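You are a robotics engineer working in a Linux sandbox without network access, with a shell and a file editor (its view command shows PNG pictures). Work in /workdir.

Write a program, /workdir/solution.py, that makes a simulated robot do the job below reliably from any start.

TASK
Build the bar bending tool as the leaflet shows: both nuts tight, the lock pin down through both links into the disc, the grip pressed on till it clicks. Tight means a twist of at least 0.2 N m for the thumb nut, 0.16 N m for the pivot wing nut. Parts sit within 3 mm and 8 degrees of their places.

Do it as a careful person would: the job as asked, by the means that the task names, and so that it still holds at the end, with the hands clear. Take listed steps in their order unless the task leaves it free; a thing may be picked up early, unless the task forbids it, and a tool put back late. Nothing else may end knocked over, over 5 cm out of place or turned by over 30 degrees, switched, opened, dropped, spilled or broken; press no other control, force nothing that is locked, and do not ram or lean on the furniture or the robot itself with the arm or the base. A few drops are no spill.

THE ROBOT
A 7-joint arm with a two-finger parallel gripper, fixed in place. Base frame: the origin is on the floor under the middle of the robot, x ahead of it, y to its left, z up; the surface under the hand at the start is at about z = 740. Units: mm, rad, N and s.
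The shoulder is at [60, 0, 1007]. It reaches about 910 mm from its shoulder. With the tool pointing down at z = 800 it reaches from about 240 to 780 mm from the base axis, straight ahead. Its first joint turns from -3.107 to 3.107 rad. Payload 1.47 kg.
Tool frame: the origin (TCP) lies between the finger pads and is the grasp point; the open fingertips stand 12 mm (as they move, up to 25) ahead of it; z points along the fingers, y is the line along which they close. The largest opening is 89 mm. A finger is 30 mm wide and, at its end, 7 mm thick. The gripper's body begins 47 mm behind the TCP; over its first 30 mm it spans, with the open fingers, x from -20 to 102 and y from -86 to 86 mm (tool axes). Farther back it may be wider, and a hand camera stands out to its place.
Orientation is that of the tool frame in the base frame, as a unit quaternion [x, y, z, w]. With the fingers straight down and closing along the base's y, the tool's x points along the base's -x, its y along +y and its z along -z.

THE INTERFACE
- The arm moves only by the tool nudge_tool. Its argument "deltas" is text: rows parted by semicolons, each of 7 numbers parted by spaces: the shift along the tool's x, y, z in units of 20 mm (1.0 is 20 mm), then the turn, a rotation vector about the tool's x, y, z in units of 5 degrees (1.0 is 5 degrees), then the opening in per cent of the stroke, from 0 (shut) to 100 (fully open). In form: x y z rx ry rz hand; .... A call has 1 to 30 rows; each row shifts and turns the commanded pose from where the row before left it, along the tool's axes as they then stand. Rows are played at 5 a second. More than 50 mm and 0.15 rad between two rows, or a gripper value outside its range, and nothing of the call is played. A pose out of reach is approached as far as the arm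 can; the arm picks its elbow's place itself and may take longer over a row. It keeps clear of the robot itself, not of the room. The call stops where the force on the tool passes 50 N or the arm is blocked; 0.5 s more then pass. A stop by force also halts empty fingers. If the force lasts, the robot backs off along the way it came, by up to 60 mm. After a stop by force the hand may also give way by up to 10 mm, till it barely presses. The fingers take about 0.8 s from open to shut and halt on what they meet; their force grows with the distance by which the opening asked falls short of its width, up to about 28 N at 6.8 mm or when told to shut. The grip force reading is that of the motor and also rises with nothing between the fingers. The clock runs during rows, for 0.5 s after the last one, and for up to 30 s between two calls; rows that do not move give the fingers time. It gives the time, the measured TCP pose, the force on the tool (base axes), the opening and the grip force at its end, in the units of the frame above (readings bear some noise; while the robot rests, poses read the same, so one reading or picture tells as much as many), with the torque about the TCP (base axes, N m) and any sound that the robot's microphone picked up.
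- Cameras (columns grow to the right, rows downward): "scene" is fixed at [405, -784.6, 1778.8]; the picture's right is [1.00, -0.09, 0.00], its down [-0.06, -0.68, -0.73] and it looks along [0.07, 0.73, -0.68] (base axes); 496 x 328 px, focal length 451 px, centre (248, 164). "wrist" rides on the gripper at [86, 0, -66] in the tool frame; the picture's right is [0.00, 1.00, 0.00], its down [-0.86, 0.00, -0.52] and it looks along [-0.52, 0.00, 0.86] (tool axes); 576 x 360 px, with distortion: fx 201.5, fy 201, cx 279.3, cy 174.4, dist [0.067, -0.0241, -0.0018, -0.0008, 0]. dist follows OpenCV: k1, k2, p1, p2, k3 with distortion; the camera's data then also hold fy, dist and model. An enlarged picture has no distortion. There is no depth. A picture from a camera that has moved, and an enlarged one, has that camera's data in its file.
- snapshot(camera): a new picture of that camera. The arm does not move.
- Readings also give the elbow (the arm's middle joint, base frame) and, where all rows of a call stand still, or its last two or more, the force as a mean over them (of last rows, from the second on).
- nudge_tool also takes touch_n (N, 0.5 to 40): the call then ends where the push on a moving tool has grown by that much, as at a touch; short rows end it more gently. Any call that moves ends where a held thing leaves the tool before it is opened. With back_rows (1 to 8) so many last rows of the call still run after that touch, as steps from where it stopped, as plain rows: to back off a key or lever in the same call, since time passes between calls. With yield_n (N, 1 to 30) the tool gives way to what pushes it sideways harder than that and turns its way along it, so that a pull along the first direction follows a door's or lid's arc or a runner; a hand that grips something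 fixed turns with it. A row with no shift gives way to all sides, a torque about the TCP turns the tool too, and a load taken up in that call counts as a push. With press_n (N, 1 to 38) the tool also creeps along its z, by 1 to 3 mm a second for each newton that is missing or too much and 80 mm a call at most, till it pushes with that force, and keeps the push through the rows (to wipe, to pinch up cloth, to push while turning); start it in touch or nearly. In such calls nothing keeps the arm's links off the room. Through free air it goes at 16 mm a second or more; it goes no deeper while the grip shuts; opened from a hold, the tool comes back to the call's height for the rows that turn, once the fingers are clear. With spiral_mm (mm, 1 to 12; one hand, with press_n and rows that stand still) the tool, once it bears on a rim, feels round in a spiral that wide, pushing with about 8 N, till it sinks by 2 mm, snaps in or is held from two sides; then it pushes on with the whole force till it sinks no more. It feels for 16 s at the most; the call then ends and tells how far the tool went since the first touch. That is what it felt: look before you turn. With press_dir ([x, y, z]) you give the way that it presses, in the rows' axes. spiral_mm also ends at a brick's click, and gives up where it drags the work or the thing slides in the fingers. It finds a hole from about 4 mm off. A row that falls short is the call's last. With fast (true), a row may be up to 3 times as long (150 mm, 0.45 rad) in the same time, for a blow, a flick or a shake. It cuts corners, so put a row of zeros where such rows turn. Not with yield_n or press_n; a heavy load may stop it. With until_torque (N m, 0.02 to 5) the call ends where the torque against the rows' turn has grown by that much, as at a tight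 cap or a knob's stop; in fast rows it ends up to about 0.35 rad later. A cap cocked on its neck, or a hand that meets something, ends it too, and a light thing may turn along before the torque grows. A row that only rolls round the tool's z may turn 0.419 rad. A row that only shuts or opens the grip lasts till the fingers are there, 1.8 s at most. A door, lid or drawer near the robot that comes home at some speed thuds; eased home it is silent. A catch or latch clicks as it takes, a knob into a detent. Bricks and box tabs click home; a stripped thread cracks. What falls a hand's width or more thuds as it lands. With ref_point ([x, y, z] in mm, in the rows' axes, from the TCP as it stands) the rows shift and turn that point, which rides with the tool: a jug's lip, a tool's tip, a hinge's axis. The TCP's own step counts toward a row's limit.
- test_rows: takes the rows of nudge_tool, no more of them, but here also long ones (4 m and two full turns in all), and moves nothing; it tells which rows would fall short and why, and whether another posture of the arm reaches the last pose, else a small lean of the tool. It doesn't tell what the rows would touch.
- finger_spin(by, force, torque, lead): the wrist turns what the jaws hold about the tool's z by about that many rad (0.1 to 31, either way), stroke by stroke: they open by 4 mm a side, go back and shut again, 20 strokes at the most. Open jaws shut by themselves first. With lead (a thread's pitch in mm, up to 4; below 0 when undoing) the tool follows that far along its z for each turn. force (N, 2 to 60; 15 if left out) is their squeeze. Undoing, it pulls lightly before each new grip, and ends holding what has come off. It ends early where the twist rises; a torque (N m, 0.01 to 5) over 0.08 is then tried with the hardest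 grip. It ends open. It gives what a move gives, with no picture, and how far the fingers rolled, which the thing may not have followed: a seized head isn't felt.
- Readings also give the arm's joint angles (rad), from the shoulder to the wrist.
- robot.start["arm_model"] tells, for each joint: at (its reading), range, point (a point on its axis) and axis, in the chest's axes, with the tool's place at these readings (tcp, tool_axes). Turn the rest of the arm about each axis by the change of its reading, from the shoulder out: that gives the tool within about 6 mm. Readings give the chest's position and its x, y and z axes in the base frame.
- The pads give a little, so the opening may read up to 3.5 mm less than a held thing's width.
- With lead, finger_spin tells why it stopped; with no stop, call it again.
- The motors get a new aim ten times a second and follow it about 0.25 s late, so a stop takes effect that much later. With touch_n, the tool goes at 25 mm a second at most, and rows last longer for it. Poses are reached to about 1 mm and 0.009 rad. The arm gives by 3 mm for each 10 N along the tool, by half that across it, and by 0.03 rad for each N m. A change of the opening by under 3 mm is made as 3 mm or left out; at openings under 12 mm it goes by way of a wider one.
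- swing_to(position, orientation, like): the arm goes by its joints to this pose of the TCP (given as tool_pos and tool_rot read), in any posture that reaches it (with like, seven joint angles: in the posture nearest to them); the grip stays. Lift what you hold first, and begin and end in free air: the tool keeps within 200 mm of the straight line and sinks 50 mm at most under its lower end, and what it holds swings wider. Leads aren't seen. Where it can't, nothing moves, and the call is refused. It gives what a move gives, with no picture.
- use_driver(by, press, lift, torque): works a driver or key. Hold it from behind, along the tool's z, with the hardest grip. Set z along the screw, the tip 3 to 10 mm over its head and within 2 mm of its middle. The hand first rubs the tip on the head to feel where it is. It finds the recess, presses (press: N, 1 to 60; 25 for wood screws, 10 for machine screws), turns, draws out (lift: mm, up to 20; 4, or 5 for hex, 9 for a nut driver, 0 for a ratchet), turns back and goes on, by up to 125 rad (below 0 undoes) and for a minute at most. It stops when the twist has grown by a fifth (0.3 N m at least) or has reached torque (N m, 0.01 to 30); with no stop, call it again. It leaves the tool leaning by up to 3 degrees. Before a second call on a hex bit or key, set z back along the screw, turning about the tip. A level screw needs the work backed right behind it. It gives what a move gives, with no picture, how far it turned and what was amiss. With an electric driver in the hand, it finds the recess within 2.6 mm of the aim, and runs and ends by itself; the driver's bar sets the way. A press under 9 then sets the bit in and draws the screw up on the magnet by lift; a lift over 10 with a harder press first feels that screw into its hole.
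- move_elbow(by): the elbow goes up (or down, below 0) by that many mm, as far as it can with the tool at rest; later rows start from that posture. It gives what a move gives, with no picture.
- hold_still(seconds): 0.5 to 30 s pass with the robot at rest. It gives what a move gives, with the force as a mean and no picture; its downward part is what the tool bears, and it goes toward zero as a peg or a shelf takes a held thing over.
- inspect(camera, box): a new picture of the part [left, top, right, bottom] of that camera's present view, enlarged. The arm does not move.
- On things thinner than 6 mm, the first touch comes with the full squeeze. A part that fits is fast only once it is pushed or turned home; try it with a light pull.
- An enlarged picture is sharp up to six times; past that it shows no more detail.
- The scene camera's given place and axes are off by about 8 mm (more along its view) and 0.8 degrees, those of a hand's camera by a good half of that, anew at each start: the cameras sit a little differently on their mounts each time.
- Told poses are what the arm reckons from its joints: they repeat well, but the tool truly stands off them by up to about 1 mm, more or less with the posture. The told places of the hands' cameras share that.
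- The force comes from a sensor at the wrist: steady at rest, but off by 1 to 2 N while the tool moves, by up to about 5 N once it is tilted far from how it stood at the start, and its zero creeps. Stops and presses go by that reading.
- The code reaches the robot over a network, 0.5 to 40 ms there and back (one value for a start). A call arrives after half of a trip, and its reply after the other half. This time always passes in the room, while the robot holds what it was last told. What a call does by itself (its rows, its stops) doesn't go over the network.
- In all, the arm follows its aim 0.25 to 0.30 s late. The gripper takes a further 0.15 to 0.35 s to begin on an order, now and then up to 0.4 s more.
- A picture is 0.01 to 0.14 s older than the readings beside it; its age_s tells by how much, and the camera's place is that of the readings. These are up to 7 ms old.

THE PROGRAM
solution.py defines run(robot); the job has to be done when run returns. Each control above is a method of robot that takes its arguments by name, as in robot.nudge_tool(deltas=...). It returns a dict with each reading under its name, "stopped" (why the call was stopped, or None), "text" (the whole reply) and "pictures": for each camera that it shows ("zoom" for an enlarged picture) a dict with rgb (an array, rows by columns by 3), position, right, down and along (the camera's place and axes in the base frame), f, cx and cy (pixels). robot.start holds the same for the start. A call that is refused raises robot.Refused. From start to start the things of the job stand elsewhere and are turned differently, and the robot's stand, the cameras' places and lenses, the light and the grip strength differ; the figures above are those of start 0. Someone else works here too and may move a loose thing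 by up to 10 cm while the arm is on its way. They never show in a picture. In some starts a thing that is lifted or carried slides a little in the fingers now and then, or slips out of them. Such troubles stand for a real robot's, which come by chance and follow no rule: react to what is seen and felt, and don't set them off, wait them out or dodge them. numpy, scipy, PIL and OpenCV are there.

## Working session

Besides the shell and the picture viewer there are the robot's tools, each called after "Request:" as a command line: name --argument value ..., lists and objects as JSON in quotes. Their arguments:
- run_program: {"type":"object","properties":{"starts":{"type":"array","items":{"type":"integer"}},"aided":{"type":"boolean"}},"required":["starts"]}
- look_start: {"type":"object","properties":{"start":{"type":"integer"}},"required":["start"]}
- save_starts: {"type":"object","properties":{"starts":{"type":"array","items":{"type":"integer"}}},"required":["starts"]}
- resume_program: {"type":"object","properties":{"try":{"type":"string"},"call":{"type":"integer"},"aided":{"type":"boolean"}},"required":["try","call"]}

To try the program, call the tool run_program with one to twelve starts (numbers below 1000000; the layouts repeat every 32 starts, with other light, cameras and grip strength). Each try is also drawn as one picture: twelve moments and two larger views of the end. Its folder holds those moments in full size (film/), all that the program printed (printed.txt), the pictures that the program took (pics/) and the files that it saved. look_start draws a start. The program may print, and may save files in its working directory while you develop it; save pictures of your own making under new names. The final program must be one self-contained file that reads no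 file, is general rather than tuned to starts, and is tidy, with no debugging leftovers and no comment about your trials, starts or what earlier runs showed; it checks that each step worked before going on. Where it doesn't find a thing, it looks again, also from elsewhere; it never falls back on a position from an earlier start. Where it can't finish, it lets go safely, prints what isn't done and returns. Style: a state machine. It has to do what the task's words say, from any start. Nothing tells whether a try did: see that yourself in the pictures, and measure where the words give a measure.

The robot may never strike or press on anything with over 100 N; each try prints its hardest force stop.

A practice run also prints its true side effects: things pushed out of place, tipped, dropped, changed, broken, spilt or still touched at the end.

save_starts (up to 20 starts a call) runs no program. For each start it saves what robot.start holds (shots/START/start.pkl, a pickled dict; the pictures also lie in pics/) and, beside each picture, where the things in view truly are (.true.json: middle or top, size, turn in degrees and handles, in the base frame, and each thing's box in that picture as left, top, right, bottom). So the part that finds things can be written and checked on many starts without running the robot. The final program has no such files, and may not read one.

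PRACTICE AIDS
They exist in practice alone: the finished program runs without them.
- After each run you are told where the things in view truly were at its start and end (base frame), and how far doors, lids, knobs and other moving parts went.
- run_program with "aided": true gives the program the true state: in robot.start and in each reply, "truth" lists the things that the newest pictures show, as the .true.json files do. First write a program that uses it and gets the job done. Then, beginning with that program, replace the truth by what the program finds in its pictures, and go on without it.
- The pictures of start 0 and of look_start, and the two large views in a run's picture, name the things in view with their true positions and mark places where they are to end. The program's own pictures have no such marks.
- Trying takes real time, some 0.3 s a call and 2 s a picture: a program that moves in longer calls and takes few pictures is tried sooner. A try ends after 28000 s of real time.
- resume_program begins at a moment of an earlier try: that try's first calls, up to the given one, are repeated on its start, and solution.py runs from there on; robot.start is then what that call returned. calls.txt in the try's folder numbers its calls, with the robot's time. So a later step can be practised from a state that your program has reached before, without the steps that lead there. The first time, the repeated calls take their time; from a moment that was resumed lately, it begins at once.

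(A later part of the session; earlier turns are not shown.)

```bash
cd /workdir && ls -la . src dev runs && cat src/p1_geom.py
```

```text
.:
total 80
drwxr-xr-x  9 agent agent  4096 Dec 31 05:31 .
drwxr-xr-x 22 root  root   4096 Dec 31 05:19 ..
drwxr-xr-x  2 agent agent  4096 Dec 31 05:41 dev
drwxr-xr-x  2 agent agent  4096 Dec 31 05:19 pics
drwxr-xr-x 12 agent agent  4096 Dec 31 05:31 runs
drwxr-xr-x 14 agent agent  4096 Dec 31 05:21 shots
-rw-r--r--  1 agent agent 42003 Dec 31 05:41 solution.py
drwxr-xr-x  2 agent agent  4096 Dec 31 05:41 src
drwxr-xr-x  3 agent agent  4096 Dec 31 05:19 start0
drwxr-xr-x  2 agent agent  4096 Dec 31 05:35 tmp

dev:
total 64
drwxr-xr-x 2 agent agent 4096 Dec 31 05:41 .
drwxr-xr-x 9 agent agent 4096 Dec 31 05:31 ..
-rw-r--r-- 1 agent agent  704 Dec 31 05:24 e1.py
-rw-r--r-- 1 agent agent 1235 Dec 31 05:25 e2.py
-rw-r--r-- 1 agent agent 1799 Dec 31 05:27 e3.py
-rw-r--r-- 1 agent agent  896 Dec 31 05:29 e4.py
-rw-r--r-- 1 agent agent 1865 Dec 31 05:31 e5.py
-rw-r--r-- 1 agent agent 1996 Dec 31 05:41 e6.py
-rw-r--r-- 1 agent agent 3125 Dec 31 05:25 lib0.py
-rw-r--r-- 1 agent agent 1803 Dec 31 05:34 m_base.py
-rw-r--r-- 1 agent agent 2457 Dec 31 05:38 m_env.py
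-rw-r--r-- 1 agent agent 5846 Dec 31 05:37 m_parts.py
-rw-r--r-- 1 agent agent 2318 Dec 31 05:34 meas.py
-rw-r--r-- 1 agent agent 2102 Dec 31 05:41 tail.py
-rw-r--r-- 1 agent agent 1301 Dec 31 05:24 util.py

runs:
total 48
drwxr-xr-x 12 agent agent 4096 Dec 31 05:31 .
drwxr-xr-x  9 agent agent 4096 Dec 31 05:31 ..
drwxr-xr-x  4 agent agent 4096 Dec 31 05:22 002_start7
drwxr-xr-x  4 agent agent 4096 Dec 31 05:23 003_start5
drwxr-xr-x  4 agent agent 4096 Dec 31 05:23 003_start7
drwxr-xr-x  4 agent agent 4096 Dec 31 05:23 003_start9
drwxr-xr-x  4 agent agent 4096 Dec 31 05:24 004_start0
drwxr-xr-x  4 agent agent 4096 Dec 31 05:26 005_start7
drwxr-xr-x  4 agent agent 4096 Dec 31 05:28 006_start7
drwxr-xr-x  4 agent agent 4096 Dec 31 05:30 007_start7
drwxr-xr-x  4 agent agent 4096 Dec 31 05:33 008_start2
drwxr-xr-x  4 agent agent 4096 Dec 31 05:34 008_start7

src:
total 56
drwxr-xr-x 2 agent agent  4096 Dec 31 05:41 .
drwxr-xr-x 9 agent agent  4096 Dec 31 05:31 ..
-rw-r--r-- 1 agent agent  9728 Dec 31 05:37 p1_geom.py
-rw-r--r-- 1 agent agent 10472 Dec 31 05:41 p2_models.py
-rw-r--r-- 1 agent agent  5899 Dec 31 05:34 p3_fit.py
-rw-r--r-- 1 agent agent  2870 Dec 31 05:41 p4_see.py
-rw-r--r-- 1 agent agent  8936 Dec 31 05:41 p5_arm.py
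"""Builds the bar bending tool of the leaflet. Lengths are in mm, angles in rad, poses are 4 x 4 matrices."""
from dataclasses import dataclass
from enum import Enum, auto
from functools import cached_property, lru_cache
from itertools import product

import cv2
import numpy as np
from scipy.spatial.transform import Rotation

DEG = np.pi / 180
TABLE_Z = 740.0
SHOULDER = np.array([60.0, 0.0, 1007.0])
X, Y, Z = np.eye(3)


# ---------------------------------------------------------------- poses

def shift(x, y=None, z=None):
    pose = np.eye(4)
    pose[:3, 3] = x if y is None else (x, y, z)
    return pose


def turn(rotvec):
    pose = np.eye(4)
    pose[:3, :3] = cv2.Rodrigues(np.asarray(rotvec, float))[0]
    return pose


def frame(origin, y_axis, z_axis):
    pose = shift(origin)
    pose[:3, :3] = np.column_stack([np.cross(y_axis, z_axis), y_axis, z_axis])
    return pose


def inverse(pose):
    back = np.eye(4)
    back[:3, :3] = pose[:3, :3].T
    back[:3, 3] = -pose[:3, 3] @ pose[:3, :3]
    return back


def apply(pose, points):
    return np.asarray(points, float) @ pose[:3, :3].T + pose[:3, 3]


def about(point, rotvec):
    return shift(point) @ turn(rotvec) @ shift(-np.asarray(point))


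def raised(pose, height):
    return shift(0, 0, height) @ pose


def rotvec_of(pose):
    return Rotation.from_matrix(pose[:3, :3]).as_rotvec()


def norm(vectors):
    return np.linalg.norm(vectors, axis=-1)


def unit(vectors):
    return vectors / np.maximum(norm(vectors), 1e-9)[..., None]


def heading(vector):
    return np.arctan2(vector[1], vector[0])


def level(angle):
    return np.array([np.cos(angle), np.sin(angle), 0.0])


def wrap(angle, period=2 * np.pi):
    return (angle + period / 2) % period - period / 2


# ---------------------------------------------------------------- solids

@dataclass(eq=False)
class Prism:
    """A box with rounded upright edges (a cylinder if fully rounded); without a colour it is a bore."""
    place: np.ndarray
    half: np.ndarray
    corner: float
    colour: str = None
    bevel: tuple = (0.0, 0.0)

    def ring(self, spacing):
        """Points round the cross-section, and their outward normals."""
        core = self.half[:2] - self.corner
        points, normals = [], []
        for k, signs in enumerate(((1, 1), (-1, 1), (-1, -1), (1, -1))):
            centre = np.r_[core * signs, 0.0]
            count = max(int(self.corner * np.pi / 2 / spacing + 0.37), 4 if self.corner > 2.9 else 0)
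            for i in range(count):
                normals.append(level((k + (i + 0.5) / count) * np.pi / 2))
                points.append(centre + self.corner * normals[-1])
            length = 2 * core[k % 2]
            count = int(length / spacing + 0.77)
            for i in range(count):
                normals.append(level((k + 1) * np.pi / 2))
                points.append(centre + self.corner * normals[-1] + level((k + 2) * np.pi / 2) * length * (i + 0.5) / count)
        return np.array(points), np.array(normals)

    def rims(self, spacing):
        """Rows of point, tangent and the normals of the two faces that meet there."""
        points, out = self.ring(spacing)
        along = np.cross(Z, out)
        out = out if self.colour else -out
        rows = []
        for side, bevel in zip((-1, 1), self.bevel):
            if bevel is None:
                continue
            end = np.tile(side * Z, (len(points), 1))
            rim = points + end * self.half[2]
            wall = out if self.colour else end
            slope = unit(wall + end)
            if bevel:
                rows.append(np.stack([rim - end * bevel, along, wall, slope], 1))
            rows.append(np.stack([rim - out * bevel, along, slope if bevel else wall, end], 1))
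        rows = np.concatenate(rows) @ self.place[:3, :3].T
        rows[:, 0] += self.place[:3, 3]
        return rows

    def uprights(self, directions, spacing):
        """Points on the upright lines that lie farthest out in the given level directions."""
        low, high = (side * (self.half[2] - (bevel or 0)) for side, bevel in zip((-1, 1), self.bevel))
        count = int((high - low) / spacing + 0.77)
        heights = low + (high - low) * (np.arange(count) + 0.5) / max(count, 1)
        feet = np.sign(directions) * np.r_[self.half[:2] - self.corner, 0] + self.corner * directions
        return apply(self.place, (feet[:, None] + heights[:, None] * Z).reshape(-1, 3))

    def flanks(self, eye, spacing):
        """Points on the two upright lines that bound the prism as seen from the eye."""
        eye = apply(inverse(self.place), eye)
        spread = np.arccos(min(1.0, self.corner / max(norm(eye[:2]), 1e-6)))
        sides = [level(heading(eye) + side * spread) for side in (-1, 1) if spread > 0.5]
        return self.uprights(np.reshape(sides, (-1, 3)), spacing)


def block(colour, length, width, z0, z1, x=0.0, y=0.0, corner=0.0, bevel=(0.0, 0.0), on=np.eye(4)):
    return Prism(on @ shift(x, y, (z0 + z1) / 2), np.array([length, width, z1 - z0]) / 2, corner, colour, bevel)


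def rod(colour, diameter, z0, z1, x=0.0, y=0.0, bevel=(0.0, 0.0)):
    return block(colour, diameter, diameter, z0, z1, x, y, diameter / 2, bevel)


def bore(diameter, z0, z1, x=0.0, y=0.0, bevel=(0.0, 0.0)):
    return rod(None, diameter, z0, z1, x, y, bevel)


class Shape:
    """Solids, each followed by its bores."""

    def __init__(self, *prisms, spacing=2.5):
        self.prisms = prisms
        self.solids = [prism for prism in prisms if prism.colour]
        self.spacing = spacing

    @cached_property
    def rims(self):
        return [prism.rims(self.spacing) for prism in self.prisms]

    @cached_property
    def skeleton(self):
        """Points along the edges of the solids, for clearance tests."""
        diagonals = np.array([level((k + 0.5) * np.pi / 2) for k in range(4)])
        points = []
        for prism in self.solids:
            spacing = max(3.5, prism.half.max() / 6)
            points += [prism.rims(spacing)[:, 0], prism.uprights(diagonals, spacing)]
        return np.concatenate(points)

    @cached_property
    def middle(self):
        return (self.skeleton.min(0) + self.skeleton.max(0)) / 2

    @cached_property
    def radius(self):
        return norm(self.skeleton - self.middle).max()


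@dataclass(eq=False)
class Thing:
    name: str
    shape: Shape
    pose: np.ndarray

    @property
    def middle(self):
        return apply(self.pose, self.shape.middle)

    @property
    def skeleton(self):
        return apply(self.pose, self.shape.skeleton)

    def at(self, pose):
        return Thing(self.name, self.shape, pose)


class Bodies:
    """The solids of several things, for distance and line-of-sight tests."""

    def __init__(self, things):
        solids = [(thing.pose @ prism.place, prism) for thing in things for prism in thing.shape.solids]
        places = np.reshape([place for place, _ in solids], (-1, 4, 4))
        self.axes, self.centres = places[:, :3, :3], places[:, None, :3, 3]
        self.half = np.reshape([prism.half for _, prism in solids], (-1, 1, 3))
        self.corner = np.reshape([prism.corner for _, prism in solids], (-1, 1))

    def distance(self, points):
        """Signed distance of each point from the nearest solid."""
        over = np.abs((points - self.centres) @ self.axes) - self.half
        x, y, z = over[..., 0] + self.corner, over[..., 1] + self.corner, over[..., 2]
        side = np.hypot(np.maximum(x, 0), np.maximum(y, 0)) + np.minimum(np.maximum(x, y), 0) - self.corner
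        whole = np.hypot(np.maximum(side, 0), np.maximum(z, 0)) + np.minimum(np.maximum(side, z), 0)
        return whole.min(0, initial=1e3)

    def crossed(self, points, eye, grow=0.0):
        """For each solid and point: does the line from the point to the eye pass through the solid?"""
        start, way = (points - self.centres) @ self.axes, (eye - points) @ self.axes + 1e-9
        near, far = (-self.half - grow - start) / way, (self.half + grow - start) / way
        enter, leave = np.minimum(near, far).max(-1), np.maximum(near, far).min(-1)
        radius = norm(self.half[..., :2] - self.corner[..., None]) + self.corner + grow * np.where(self.corner, 1, 1.5)
        a, b = (way[..., :2] ** 2).sum(-1), (start * way)[..., :2].sum(-1)
        square = b * b - a * ((start[..., :2] ** 2).sum(-1) - radius ** 2)
        root = np.sqrt(np.maximum(square, 0))
        enter, leave = np.maximum(enter, (-b - root) / a), np.minimum(leave, (root - b) / a)
        return (square > 0) & (np.maximum(enter, 0) < np.minimum(leave, 1))


def contour(thing, eye, others=()):
    """Points and tangents, in the thing's frame, of those of its edges that the eye sees."""
    shape, local_eye = thing.shape, apply(inverse(thing.pose), eye)
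    points, tangents, owners, owner = [], [], [], -1
    for prism, rims in zip(shape.prisms, shape.rims):
        owner += bool(prism.colour)
        sight = unit(local_eye - rims[:, 0])
        facing = rims[(rims[:, 2:] * sight[:, None]).sum(-1).max(1) > 0.08]
        flanks = prism.flanks(local_eye, shape.spacing) if prism.colour else np.zeros((0, 3))
        points += [facing[:, 0], flanks]
        tangents += [facing[:, 1], np.tile(prism.place[:3, 2], (len(flanks), 1))]
        owners += [owner] * (len(facing) + len(flanks))
    points, tangents = np.concatenate(points), np.concatenate(tangents)
    placed = apply(thing.pose, points)
    foreign = np.arange(len(shape.solids))[:, None] != np.array(owners)
    hidden = (Bodies([thing]).crossed(placed, eye, -0.1) & foreign).any(0)
    hidden |= Bodies(others).crossed(placed + 1.5 * unit(eye - placed), eye, 0.3).any(0)
    return points[~hidden], tangents[~hidden]
```

```bash
cd /workdir && cat src/p2_models.py
```

```text
# ---------------------------------------------------------------- the kit

STOP_HOLES = {angle: 58 * level(angle * DEG) for angle in (-45, 45, 90, 135, 180)}
BASE = Shape(
    block("yellow", 275, 156, 0, 8, 52.5, bevel=(0, 1)),
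    rod("blue", 150, 8, 24), bore(8.5, 8, 24, 66, bevel=(None, 0)),
    *(bore(10.5, 8, 24, x, y, (None, 0)) for x, y, _ in STOP_HOLES.values()),
    rod("steel", 14, 24, 72.5, bevel=(0, 2)), rod("steel", 7.9, 72.5, 85.5, bevel=(None, 1)),
    rod("steel", 8, 24, 59, -29, -50, (0, 1)), rod("steel", 8, 24, 40, 5, -50, (0, 1.5)),
    rod("steel", 14, 8, 30, 122, 54, (0, 2)), rod("steel", 14, 8, 30, 122, -54, (0, 2)),
    block("yellow", 20, 40, 8, 23.8, 122), block("yellow", 16, 40, 8, 31.8, 176), spacing=4)
RACK = Shape(block("black", 244, 36, 0, 18), *(bore(10.7, 4, 18, 40 * k - 100, bevel=(None, 0)) for k in range(6)), spacing=4)
LEAFLET = Shape(block("white", 420, 299, 0, 2, y=149.5, on=turn(62 * DEG * X)), block("white", 420, 186, 0, 2, y=97), spacing=8)
WALL = Shape(block("white", 3000, 100, 0, 1200, y=245))

FLIP, ON_SIDE, ON_END = turn(np.pi * X), turn(np.pi / 2 * X), turn(np.pi / 2 * Y)
UPRIGHT = np.eye(4)


@dataclass
class Hold:
    """A place for the pads: they meet the part from both sides of the point; across=None is any way round its axis."""
    point: tuple
    width: float
    across: np.ndarray = None
    depth: float = 6.0
    cost: float = 0.0


@dataclass(eq=False)
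class Kind:
    """A sort of part. It looks the same 'folds' times in a turn (0: round), and upside down if 'flips'."""
    name: str
    shape: Shape
    colours: tuple
    holds: list
    lies: tuple = (UPRIGHT, ON_END)
    folds: int = 0
    flips: bool = True

    @cached_property
    def rests(self):
        """Its poses on a level top at z = 0, with its middle over the origin; the usual one first."""
        poses = [lie @ shift(-self.shape.middle) for lie in self.lies]
        return [raised(pose, -apply(pose, self.shape.skeleton)[:, 2].min()) for pose in poses]

    @cached_property
    def twins(self):
        """The turns that leave it looking the same, apart from those of a round part about its axis."""
        folds = max(self.folds, 1)
        overs = [UPRIGHT] + [about(self.shape.middle * Z, np.pi * X)] * self.flips
        return [turn(2 * np.pi * k / folds * Z) @ over for k in range(folds) for over in overs]

    @property
    def height(self):
        return 2 * self.shape.middle[2]


def ring_shape(colour, diameter, height, hole, bevel=0.8):
    return Shape(rod(colour, diameter, 0, height, bevel=(bevel, bevel)), bore(hole, 0, height, bevel=(1, 1)), spacing=2)


def former_shape(diameter, flange):
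    return Shape(rod("steel", diameter, 0, flange, bevel=(0.8, 0)), bore(14.6, 0, 24, bevel=(1, None)),
                 rod("steel", diameter, 24 - flange, 24, bevel=(0, 0.8)), bore(14.6, 0, 24, bevel=(None, 1)))


def wing(side):
    upright = shift(0, 2.25, 0) @ ON_SIDE
    return block("steel", 19, 10.6, 0, 4.5, corner=3.5, on=upright @ shift(13.9 * side, 12.8, 0) @ turn(57 * side * DEG * Z))


def down_the_side(width, *heights, across=None, x=0.0):
    return [Hold((x, 0, z), width, across, cost=0.5 * k) for k, z in enumerate(heights)]


SQUARE_FORMER = Kind("square former", Shape(block("steel", 34, 34, 0, 24, corner=2), bore(14.7, 0, 24)), ("steel",),
                     down_the_side(34, 14, 19, across=Y), folds=4)
SMALL_FORMER = Kind("small former", former_shape(36, 8.8), ("steel",), down_the_side(36, 9, 14, 19))
LARGE_FORMER = Kind("large former", former_shape(48, 8.2), ("steel",), down_the_side(48, 9, 14, 19))
ANVIL = Kind("anvil block", Shape(block("green", 64, 24, 0, 22, corner=2), bore(8.8, 0, 22, -17), bore(8.8, 0, 22, 17)),
             ("green",), down_the_side(24, 13, 17, across=Y), (UPRIGHT, ON_SIDE, ON_END), folds=2)
THUMB_NUT = Kind("thumb nut", Shape(rod("brass", 14, 0, 5.7, bevel=(0, None)), bore(8.5, 0, 17, bevel=(0.5, None)),
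                                    rod("brass", 26, 5.7, 17), bore(8.5, 0, 17, bevel=(None, 0.5)), spacing=2),
                 ("brass",), down_the_side(26, 10), (UPRIGHT, FLIP, ON_END), flips=False)
STOP_PIN = Kind("plain stop pin", Shape(rod("steel", 10, 0, 54, bevel=(1.7, 1.7)), spacing=2), ("steel",),
                down_the_side(10, 38, 45))
STOP_ROLLER = Kind("stop roller", ring_shape("black", 24, 26, 10.6), ("black",), down_the_side(24, 14, 20))
LINK = Kind("lever link", Shape(block("red", 154, 28, 0, 8, 62, corner=8), bore(14.4, 0, 8), bore(8.6, 0, 8, 66),
                                *(bore(10.4, 0, 8, x) for x in (45, 96, 124))),
            ("red",), [Hold((x, 0, 4), 28, Y, 3, 0.5 * k) for k, x in enumerate((70, 78, 88))], (UPRIGHT, ON_SIDE), folds=1)
SHOULDERED_PIN = Kind("shouldered pin", Shape(rod("steel", 10, 0, 7.5, bevel=(1.65, 0)), rod("steel", 10, 31.5, 39, bevel=(0, 1.65)),
                                              rod("steel", 14, 7.5, 31.5, bevel=(0.4, 0.4)), spacing=2),
                      ("steel",), down_the_side(14, 19.5, 25))
PRESSURE_ROLLER = Kind("pressure roller", ring_shape("brass", 30, 23.5, 14.6), ("brass",), down_the_side(30, 12, 18))
HANDLE = Kind("lever handle", Shape(block("red", 56, 24, 0, 23.6, 14), bore(14.5, 0, 23.6), bore(14.5, 0, 23.6, 28),
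                                    block("red", 82, 19.8, 0, 9.8, 83), rod("steel", 14, 9.8, 62, 110, bevel=(0, 2))),
              ("red",), down_the_side(24, 12, 17, across=Y, x=28), (UPRIGHT, ON_SIDE, inverse(ON_SIDE)), folds=1, flips=False)
WASHER = Kind("thrust washer", ring_shape("brass", 28, 8, 14.6, 0.6), ("brass",), [Hold((0, 0, 4), 28, depth=3)])
WING_NUT = Kind("wing nut", Shape(rod("steel", 17.6, 0, 12, bevel=(0.5, 0.8)), bore(8.5, 0, 12, bevel=(0.6, 0.6)),
                                  wing(1), wing(-1), spacing=2),
                ("steel",), [Hold((0, 0, 8), 17.6, Y)], (UPRIGHT, FLIP, turn(115 * DEG * X), ON_SIDE), folds=2, flips=False)
LOCK_PIN = Kind("lock pin", Shape(rod("steel", 8, 0, 53, bevel=(1.8, None)), rod("red", 14, 53, 58, bevel=(0, None)),
                                  rod("red", 20, 58, 72, bevel=(1.5, 2.5)), spacing=2),
                ("red", "steel"), [Hold((0, 0, 64.5), 20, depth=7)], (turn(84.2 * DEG * Y), FLIP), flips=False)
GRIP = Kind("grip", Shape(rod("black", 26, 0, 52), bore(14.6, 0, 52, bevel=(1.2, None)), rod("black", 26, 52, 62, bevel=(None, 2.6))),
            ("black",), [Hold((0, 0, 46), 26, depth=8)], (ON_END, UPRIGHT, FLIP), flips=False)


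@dataclass(eq=False)
class Step:
    """A part's seat in the base's frame, and the heights over it at which it meets a pin or a hole."""
    kind: Kind
    seat: tuple
    entries: tuple
    torque: float = 0.0


STEPS = (
    Step(SQUARE_FORMER, (122, -54, 8), (22,)),
    Step(SMALL_FORMER, (122, 54, 8), (22,)),
    Step(ANVIL, (-12, -50, 24), (35, 16)),
    Step(THUMB_NUT, (-29, -50, 46), (13,), torque=0.2),
    Step(STOP_PIN, STOP_HOLES[135] + 8 * Z, (16,)),
    Step(STOP_PIN, STOP_HOLES[-45] + 8 * Z, (16,)),
    Step(STOP_ROLLER, STOP_HOLES[135] + 24 * Z, (38,)),
    Step(STOP_ROLLER, STOP_HOLES[-45] + 24 * Z, (38,)),
    Step(LINK, (0, 0, 24), (61.5, 48.5)),
    Step(LARGE_FORMER, (0, 0, 32), (53.5, 40.5)),
    Step(SHOULDERED_PIN, (45, 0, 24.5), (7.5,)),
    Step(SHOULDERED_PIN, (96, 0, 24.5), (7.5,)),
    Step(SHOULDERED_PIN, (124, 0, 24.5), (7.5,)),
    Step(PRESSURE_ROLLER, (45, 0, 32), (31.5, 24)),
    Step(HANDLE, (96, 0, 32), (31.5, 24)),
    Step(LINK, (0, 0, 56), (29.5, 16.5, 7.5)),
    Step(WASHER, (0, 0, 64), (21.5, 8.5)),
    Step(WING_NUT, (0, 0, 72.5), (13,), torque=0.16),
    Step(LOCK_PIN, (66, 0, 11), (53, 21, 13)),
    Step(GRIP, (206, 0, 42), (52,)),
)
KINDS = {step.kind.name: step.kind for step in STEPS}


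# ---------------------------------------------------------------- the robot's own shape and reach

FULL_OPENING = 88.7
CAMERA_MOUNT = frame((86.3, 0, -66.3), unit(np.array([-0.856, 0, -0.517])), unit(np.array([-0.517, 0, 0.856])))


def fingertip(width):
    """How far the fingertips stand ahead of the TCP at this opening."""
    return np.sqrt(55 ** 2 - (width / 2 - 8.9) ** 2) - 30.0


@lru_cache(maxsize=None)
def hand_shape(width, whole=True):
    tip, inner, prisms = fingertip(width), width / 2, []
    for side in (UPRIGHT, turn(np.pi * Z)):
        prisms += [block("black", 30, 7, tip - 17, tip, y=inner + 3.5, on=side),
                   block("black", 30, 12, tip - 42, tip - 17, y=inner + 6, on=side),
                   block("black", 33, 15, tip - 54, tip - 41, y=inner + 8.5, on=side),
                   block("black", 30, 48, -9, 6, y=24, on=side @ shift(0, inner + 10, tip - 48) @ turn(-40 * DEG * X))]
    if whole:
        prisms += [block("white", 66, 108, -150, -47, corner=12), block("black", 22, max(132, width + 84), -90, -50),
                   block("black", 30, 38, -120, -68, -45), block("black", 40, 44, -102, -55, 89),
                   block("black", 60, 16, -140, -80, 60), rod("white", 96, -300, -150)]
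    return Shape(*prisms)


def azimuth(point):
    return heading(np.asarray(point) - SHOULDER)


def tool_pose(point, twist=0.0, tilt=np.zeros(3)):
    """Fingers down, the camera turned by 'twist' from the side away from the robot, and then tilted."""
    return shift(point) @ turn(tilt) @ turn((azimuth(point) + twist) * Z) @ FLIP


def twist_and_tilt(pose):
    axis = np.cross(-Z, pose[:3, 2])
    tilt = unit(axis) * np.arctan2(norm(axis), -pose[2, 2])
    return wrap(heading((turn(-tilt) @ pose)[:3, 0]) - azimuth(pose[:3, 3])), tilt


def posture(poses):
    """For tool poses, with the elbow up: is each within easy reach, where is the wrist, how lies the forearm."""
    point, finger = poses[..., :3, 3] - SHOULDER, poses[..., :3, 2]
    forearm = unit(point * (1, 1, 0))
    for _ in range(6):
        offset = unit(forearm - finger * (forearm * finger).sum(-1, keepdims=True))
        wrist = point - 247 * finger - 76 * offset
        span = np.maximum(norm(wrist), 1.0)
        pitch = np.arcsin(wrist[..., 2] / span) - 0.2225 - np.arccos(
            np.clip((351.2 ** 2 + span ** 2 - 297.7 ** 2) / (702.4 * span), -1, 1))
        forearm = unit(wrist * (1, 1, 0)) * np.cos(pitch)[..., None] + np.sin(pitch)[..., None] * Z
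    bend, roll = (forearm * offset).sum(-1), (offset * poses[..., :3, 0]).sum(-1)
    ahead = (wrist * unit(point * (1, 1, 0))).sum(-1)
    easy = (span < 640) & (ahead > 105) & (bend > 0.3) & (roll > np.cos(160 * DEG))
    return easy, wrist + SHOULDER, forearm
```

```bash
cd /workdir && cat src/p3_fit.py src/p4_see.py
```

```text
# ---------------------------------------------------------------- pictures and edge fitting

def sample(image, pixels):
    """Values of the image at pixel places; zero outside it."""
    flat = (pixels - 0.5).astype(np.float32).reshape(len(pixels), -1, 2)
    return cv2.remap(image, flat, None, cv2.INTER_LINEAR).reshape(pixels.shape[:-1] + image.shape[2:])


def camera_pose(picture):
    along = unit(np.asarray(picture["along"], float))
    return frame(picture["position"], unit(np.cross(along, picture["right"])), along)


class View:
    """An undistorted picture with its camera; 'blinds' are things that ride in front of the lens."""

    def __init__(self, picture, correction=np.eye(4), blinds=()):
        self.rgb = np.asarray(picture["rgb"])
        self.pose = camera_pose(picture) @ correction
        self.eye = self.pose[:3, 3]
        self.focal, self.centre = picture["f"], np.array([picture["cx"], picture["cy"]])
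        self.size = np.array(self.rgb.shape[1::-1])
        self.blinds = list(blinds)

    def pixels(self, points):
        local = (points - self.eye) @ self.pose[:3, :3]
        return self.centre + self.focal * local[..., :2] / np.maximum(local[..., 2:], 1.0)

    def rays(self, pixels):
        return (pixels - self.centre) / self.focal @ self.pose[:3, :2].T + self.pose[:3, 2]

    def at_height(self, pixels, z):
        rays = self.rays(pixels)
        return self.eye + rays * (z - self.eye[2]) / np.minimum(rays[..., 2:], -0.02)

    def holds(self, pixels, margin=3):
        return ((pixels > margin) & (pixels < self.size - margin)).all(-1)

    def scale(self, point):
        return self.focal / max((point - self.eye) @ self.pose[:3, 2], 1.0)

    @cached_property
    def slopes(self):
        """Colour gradients along columns and rows, in units of the picture's grain."""
        smooth = cv2.GaussianBlur(self.rgb.astype(np.float32), (0, 0), 1.0)
        across, down = cv2.Sobel(smooth, -1, 1, 0) / 8, cv2.Sobel(smooth, -1, 0, 1) / 8
        grain = 0.5 + 2.0 * np.median(norm(across[::3, ::3]))
        return across / grain, down / grain

    def edge_strength(self, pixels, normals):
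        across, down = (sample(slope, pixels) for slope in self.slopes)
        nx, ny = normals[..., :1], normals[..., 1:]
        return np.maximum(norm(across * nx + down * ny) - norm(across * ny - down * nx), 0)


class Trace:
    """The edges of one thing that one view shows."""

    def __init__(self, view, thing, others):
        points, tangents = contour(thing, view.eye, [*others, *view.blinds])
        seen = view.holds(view.pixels(apply(thing.pose, points)))
        self.view, self.points = view, points[seen]
        self.scale = view.scale(thing.middle)
        way = unit(view.pixels(apply(thing.pose, self.points + 0.01 * tangents[seen])) - self.pixels(thing.pose))
        self.normals = way[:, ::-1] * (1, -1)

    def pixels(self, pose):
        return self.view.pixels(apply(pose, self.points))

    def match(self, pose, reach):
        """Distance in pixels from each point to the picture's edge beside it, and the trust in that edge."""
        if not len(self.points):
            return np.zeros(0), np.zeros(0)
        reach = max(reach * self.scale, 0.9)
        steps = np.arange(-int(2.5 * reach + 2), int(2.5 * reach + 2) + 1)
        normals = self.normals[:, None]
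        strength = self.view.edge_strength(self.pixels(pose)[:, None] + steps[:, None] * normals, normals)
        before, here, after = strength[:, :-2], strength[:, 1:-1], strength[:, 2:]
        offsets = steps[1:-1] + np.clip((after - before) / np.maximum(4 * here - 2 * before - 2 * after, 1e-6), -0.5, 0.5)
        trust = ((here > before) & (here >= after)) * here ** 2 / (here ** 2 + 2) * np.exp(-0.5 * (offsets / reach) ** 2)
        best = np.arange(len(trust)), trust.argmax(1)
        return offsets[best], trust[best]


def adjust(views, thing, poses_for, spread, others=(), reaches=(2.0, 1.0, 0.5, 0.25)):
    """Finds the numbers for which poses_for(numbers), one pose a view, lays the thing's edges on the pictures'.

    Returns them with the share of edges that the pictures bear out."""
    numbers, spread = np.zeros(len(spread)), np.asarray(spread, float)
    for reach in reaches:
        poses = poses_for(numbers)
        traces = [Trace(view, thing.at(pose), others) for view, pose in zip(views, poses)]
        scales = np.concatenate([np.full(len(trace.points), trace.scale) for trace in traces])
        if len(scales) < 8:
            return numbers, 0.0

        def along_normals(poses):
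            return np.concatenate([(t.pixels(pose) * t.normals).sum(1) for t, pose in zip(traces, poses)]) / scales

        here = along_normals(poses)
        slope = np.stack([(along_normals(poses_for(numbers + 1e-3 * step)) - here) / 1e-3 for step in np.diag(spread)], 1)
        for _ in range(4):
            offsets, trust = np.concatenate([t.match(pose, reach) for t, pose in zip(traces, poses_for(numbers))], 1)
            weighted = slope.T * trust / (0.6 + reach) ** 2
            numbers = numbers + spread * np.linalg.solve(
                weighted @ slope + np.eye(len(spread)), weighted @ (offsets / scales) - numbers / spread)
    return numbers, float(trust.mean())


def refine(views, thing, spread, others=(), reaches=(2.0, 1.0, 0.5, 0.25), axes=None):
    """Fits a thing's pose; spread is the doubt in three shifts and three turns, in the given axes."""
    axes = shift(thing.middle) if axes is None else axes
    spread = np.asarray(spread, float)
    basis, rest = np.eye(6)[spread > 0], inverse(axes) @ thing.pose

    def poses_for(numbers):
        change = numbers @ basis
        return [axes @ shift(change[:3]) @ turn(change[3:]) @ rest] * len(views)

    numbers, support = adjust(views, thing, poses_for, spread[spread > 0], others, reaches)
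    return thing.at(poses_for(numbers)[0]), support


# ---------------------------------------------------------------- colours

def colour_masks(view):
    """Sorts the pixels by their colour, judged against that of the bench top."""
    logs = np.log(cv2.GaussianBlur(view.rgb.astype(np.float32), (0, 0), 1.2) + 6)
    tones = np.stack([logs[..., 0] - logs[..., 1], logs[..., 1] - logs[..., 2], logs.max(-1)], -1)
    woody = ((tones > (0.05, 0.0, 4.2)) & (tones < (0.45, 0.5, 5.55))).all(-1)
    bench = np.median(tones[woody], 0) if woody.mean() > 0.05 else np.array([0.2, 0.17, 5.2])
    red, yellow, light = np.moveaxis(tones - bench, -1, 0)
    tests = {"red": (red > 0.3) & (yellow < 0.7 * red),
             "brass": (yellow > 0.3) & (red > -0.3),
             "green": (red < -0.45) & (yellow > -0.17),
             "blue": (red < -0.36) & (yellow < -0.17),
             "black": light < -0.85,
             "steel": red + yellow < -0.13}
    masks, free = {}, np.ones(red.shape, bool)
    for name, test in tests.items():
        masks[name], free = test & free, free & ~test
    masks["bench"] = free
    masks["white"] = (red < -0.07) & (light > -0.15) & ~masks["blue"]
    return masks


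def find_pattern(view, centre, reach, z, pattern):
    """The level pose near the centre at which pattern(x, y), weights for some colours, agrees best with the view."""
    cell, masks = 4.0, colour_masks(view)
    span, own = np.arange(-reach - 250, reach + 251, cell), np.arange(-248, 249, cell)
    ground = np.stack([*np.meshgrid(span + centre[0], span + centre[1]), np.full((len(span),) * 2, z)], -1)
    plans = {name: sample(mask.astype(np.float32), view.pixels(ground)) for name, mask in masks.items()}
    (x, y), best = np.meshgrid(own, own), (-1.0, None)
    for angle in np.arange(0, 360, 4) * DEG:
        weights = pattern(x * np.cos(angle) + y * np.sin(angle), y * np.cos(angle) - x * np.sin(angle))
        score = sum(cv2.matchTemplate(plans[name], weight.astype(np.float32), cv2.TM_CCORR) / weight[weight > 0].sum()
                    for name, weight in weights.items()) / len(weights)
        row, column = np.add(np.unravel_index(score.argmax(), score.shape), len(own) // 2)
        if score.max() > best[0]:
            best = score.max(), shift(*ground[row, column, :2], TABLE_Z) @ turn(angle * Z)
    return best


def base_pattern(x, y):
    disc, plate, around = np.hypot(x, y) < 75, (abs(x - 52) < 137) & (abs(y) < 78), (abs(x - 52) < 165) & (abs(y) < 105)
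    return {"blue": 1.5 * disc - 0.5 * around, "brass": 1.5 * (plate & ~disc) - 0.5 * around}


def leaflet_pattern(x, y):
    sheet, around = (abs(x) < 212) & (abs(y - 20) < 20), (abs(x) < 245) & (abs(y + 10) < 30)
    return {"white": 1.0 * sheet - (around & ~sheet), "bench": 1.0 * (around & ~sheet) - sheet}


def rack_pattern(x, y):
    return {"black": 2.0 * ((abs(x) < 124) & (abs(y) < 20)) - ((abs(x) < 144) & (abs(y) < 40))}
```

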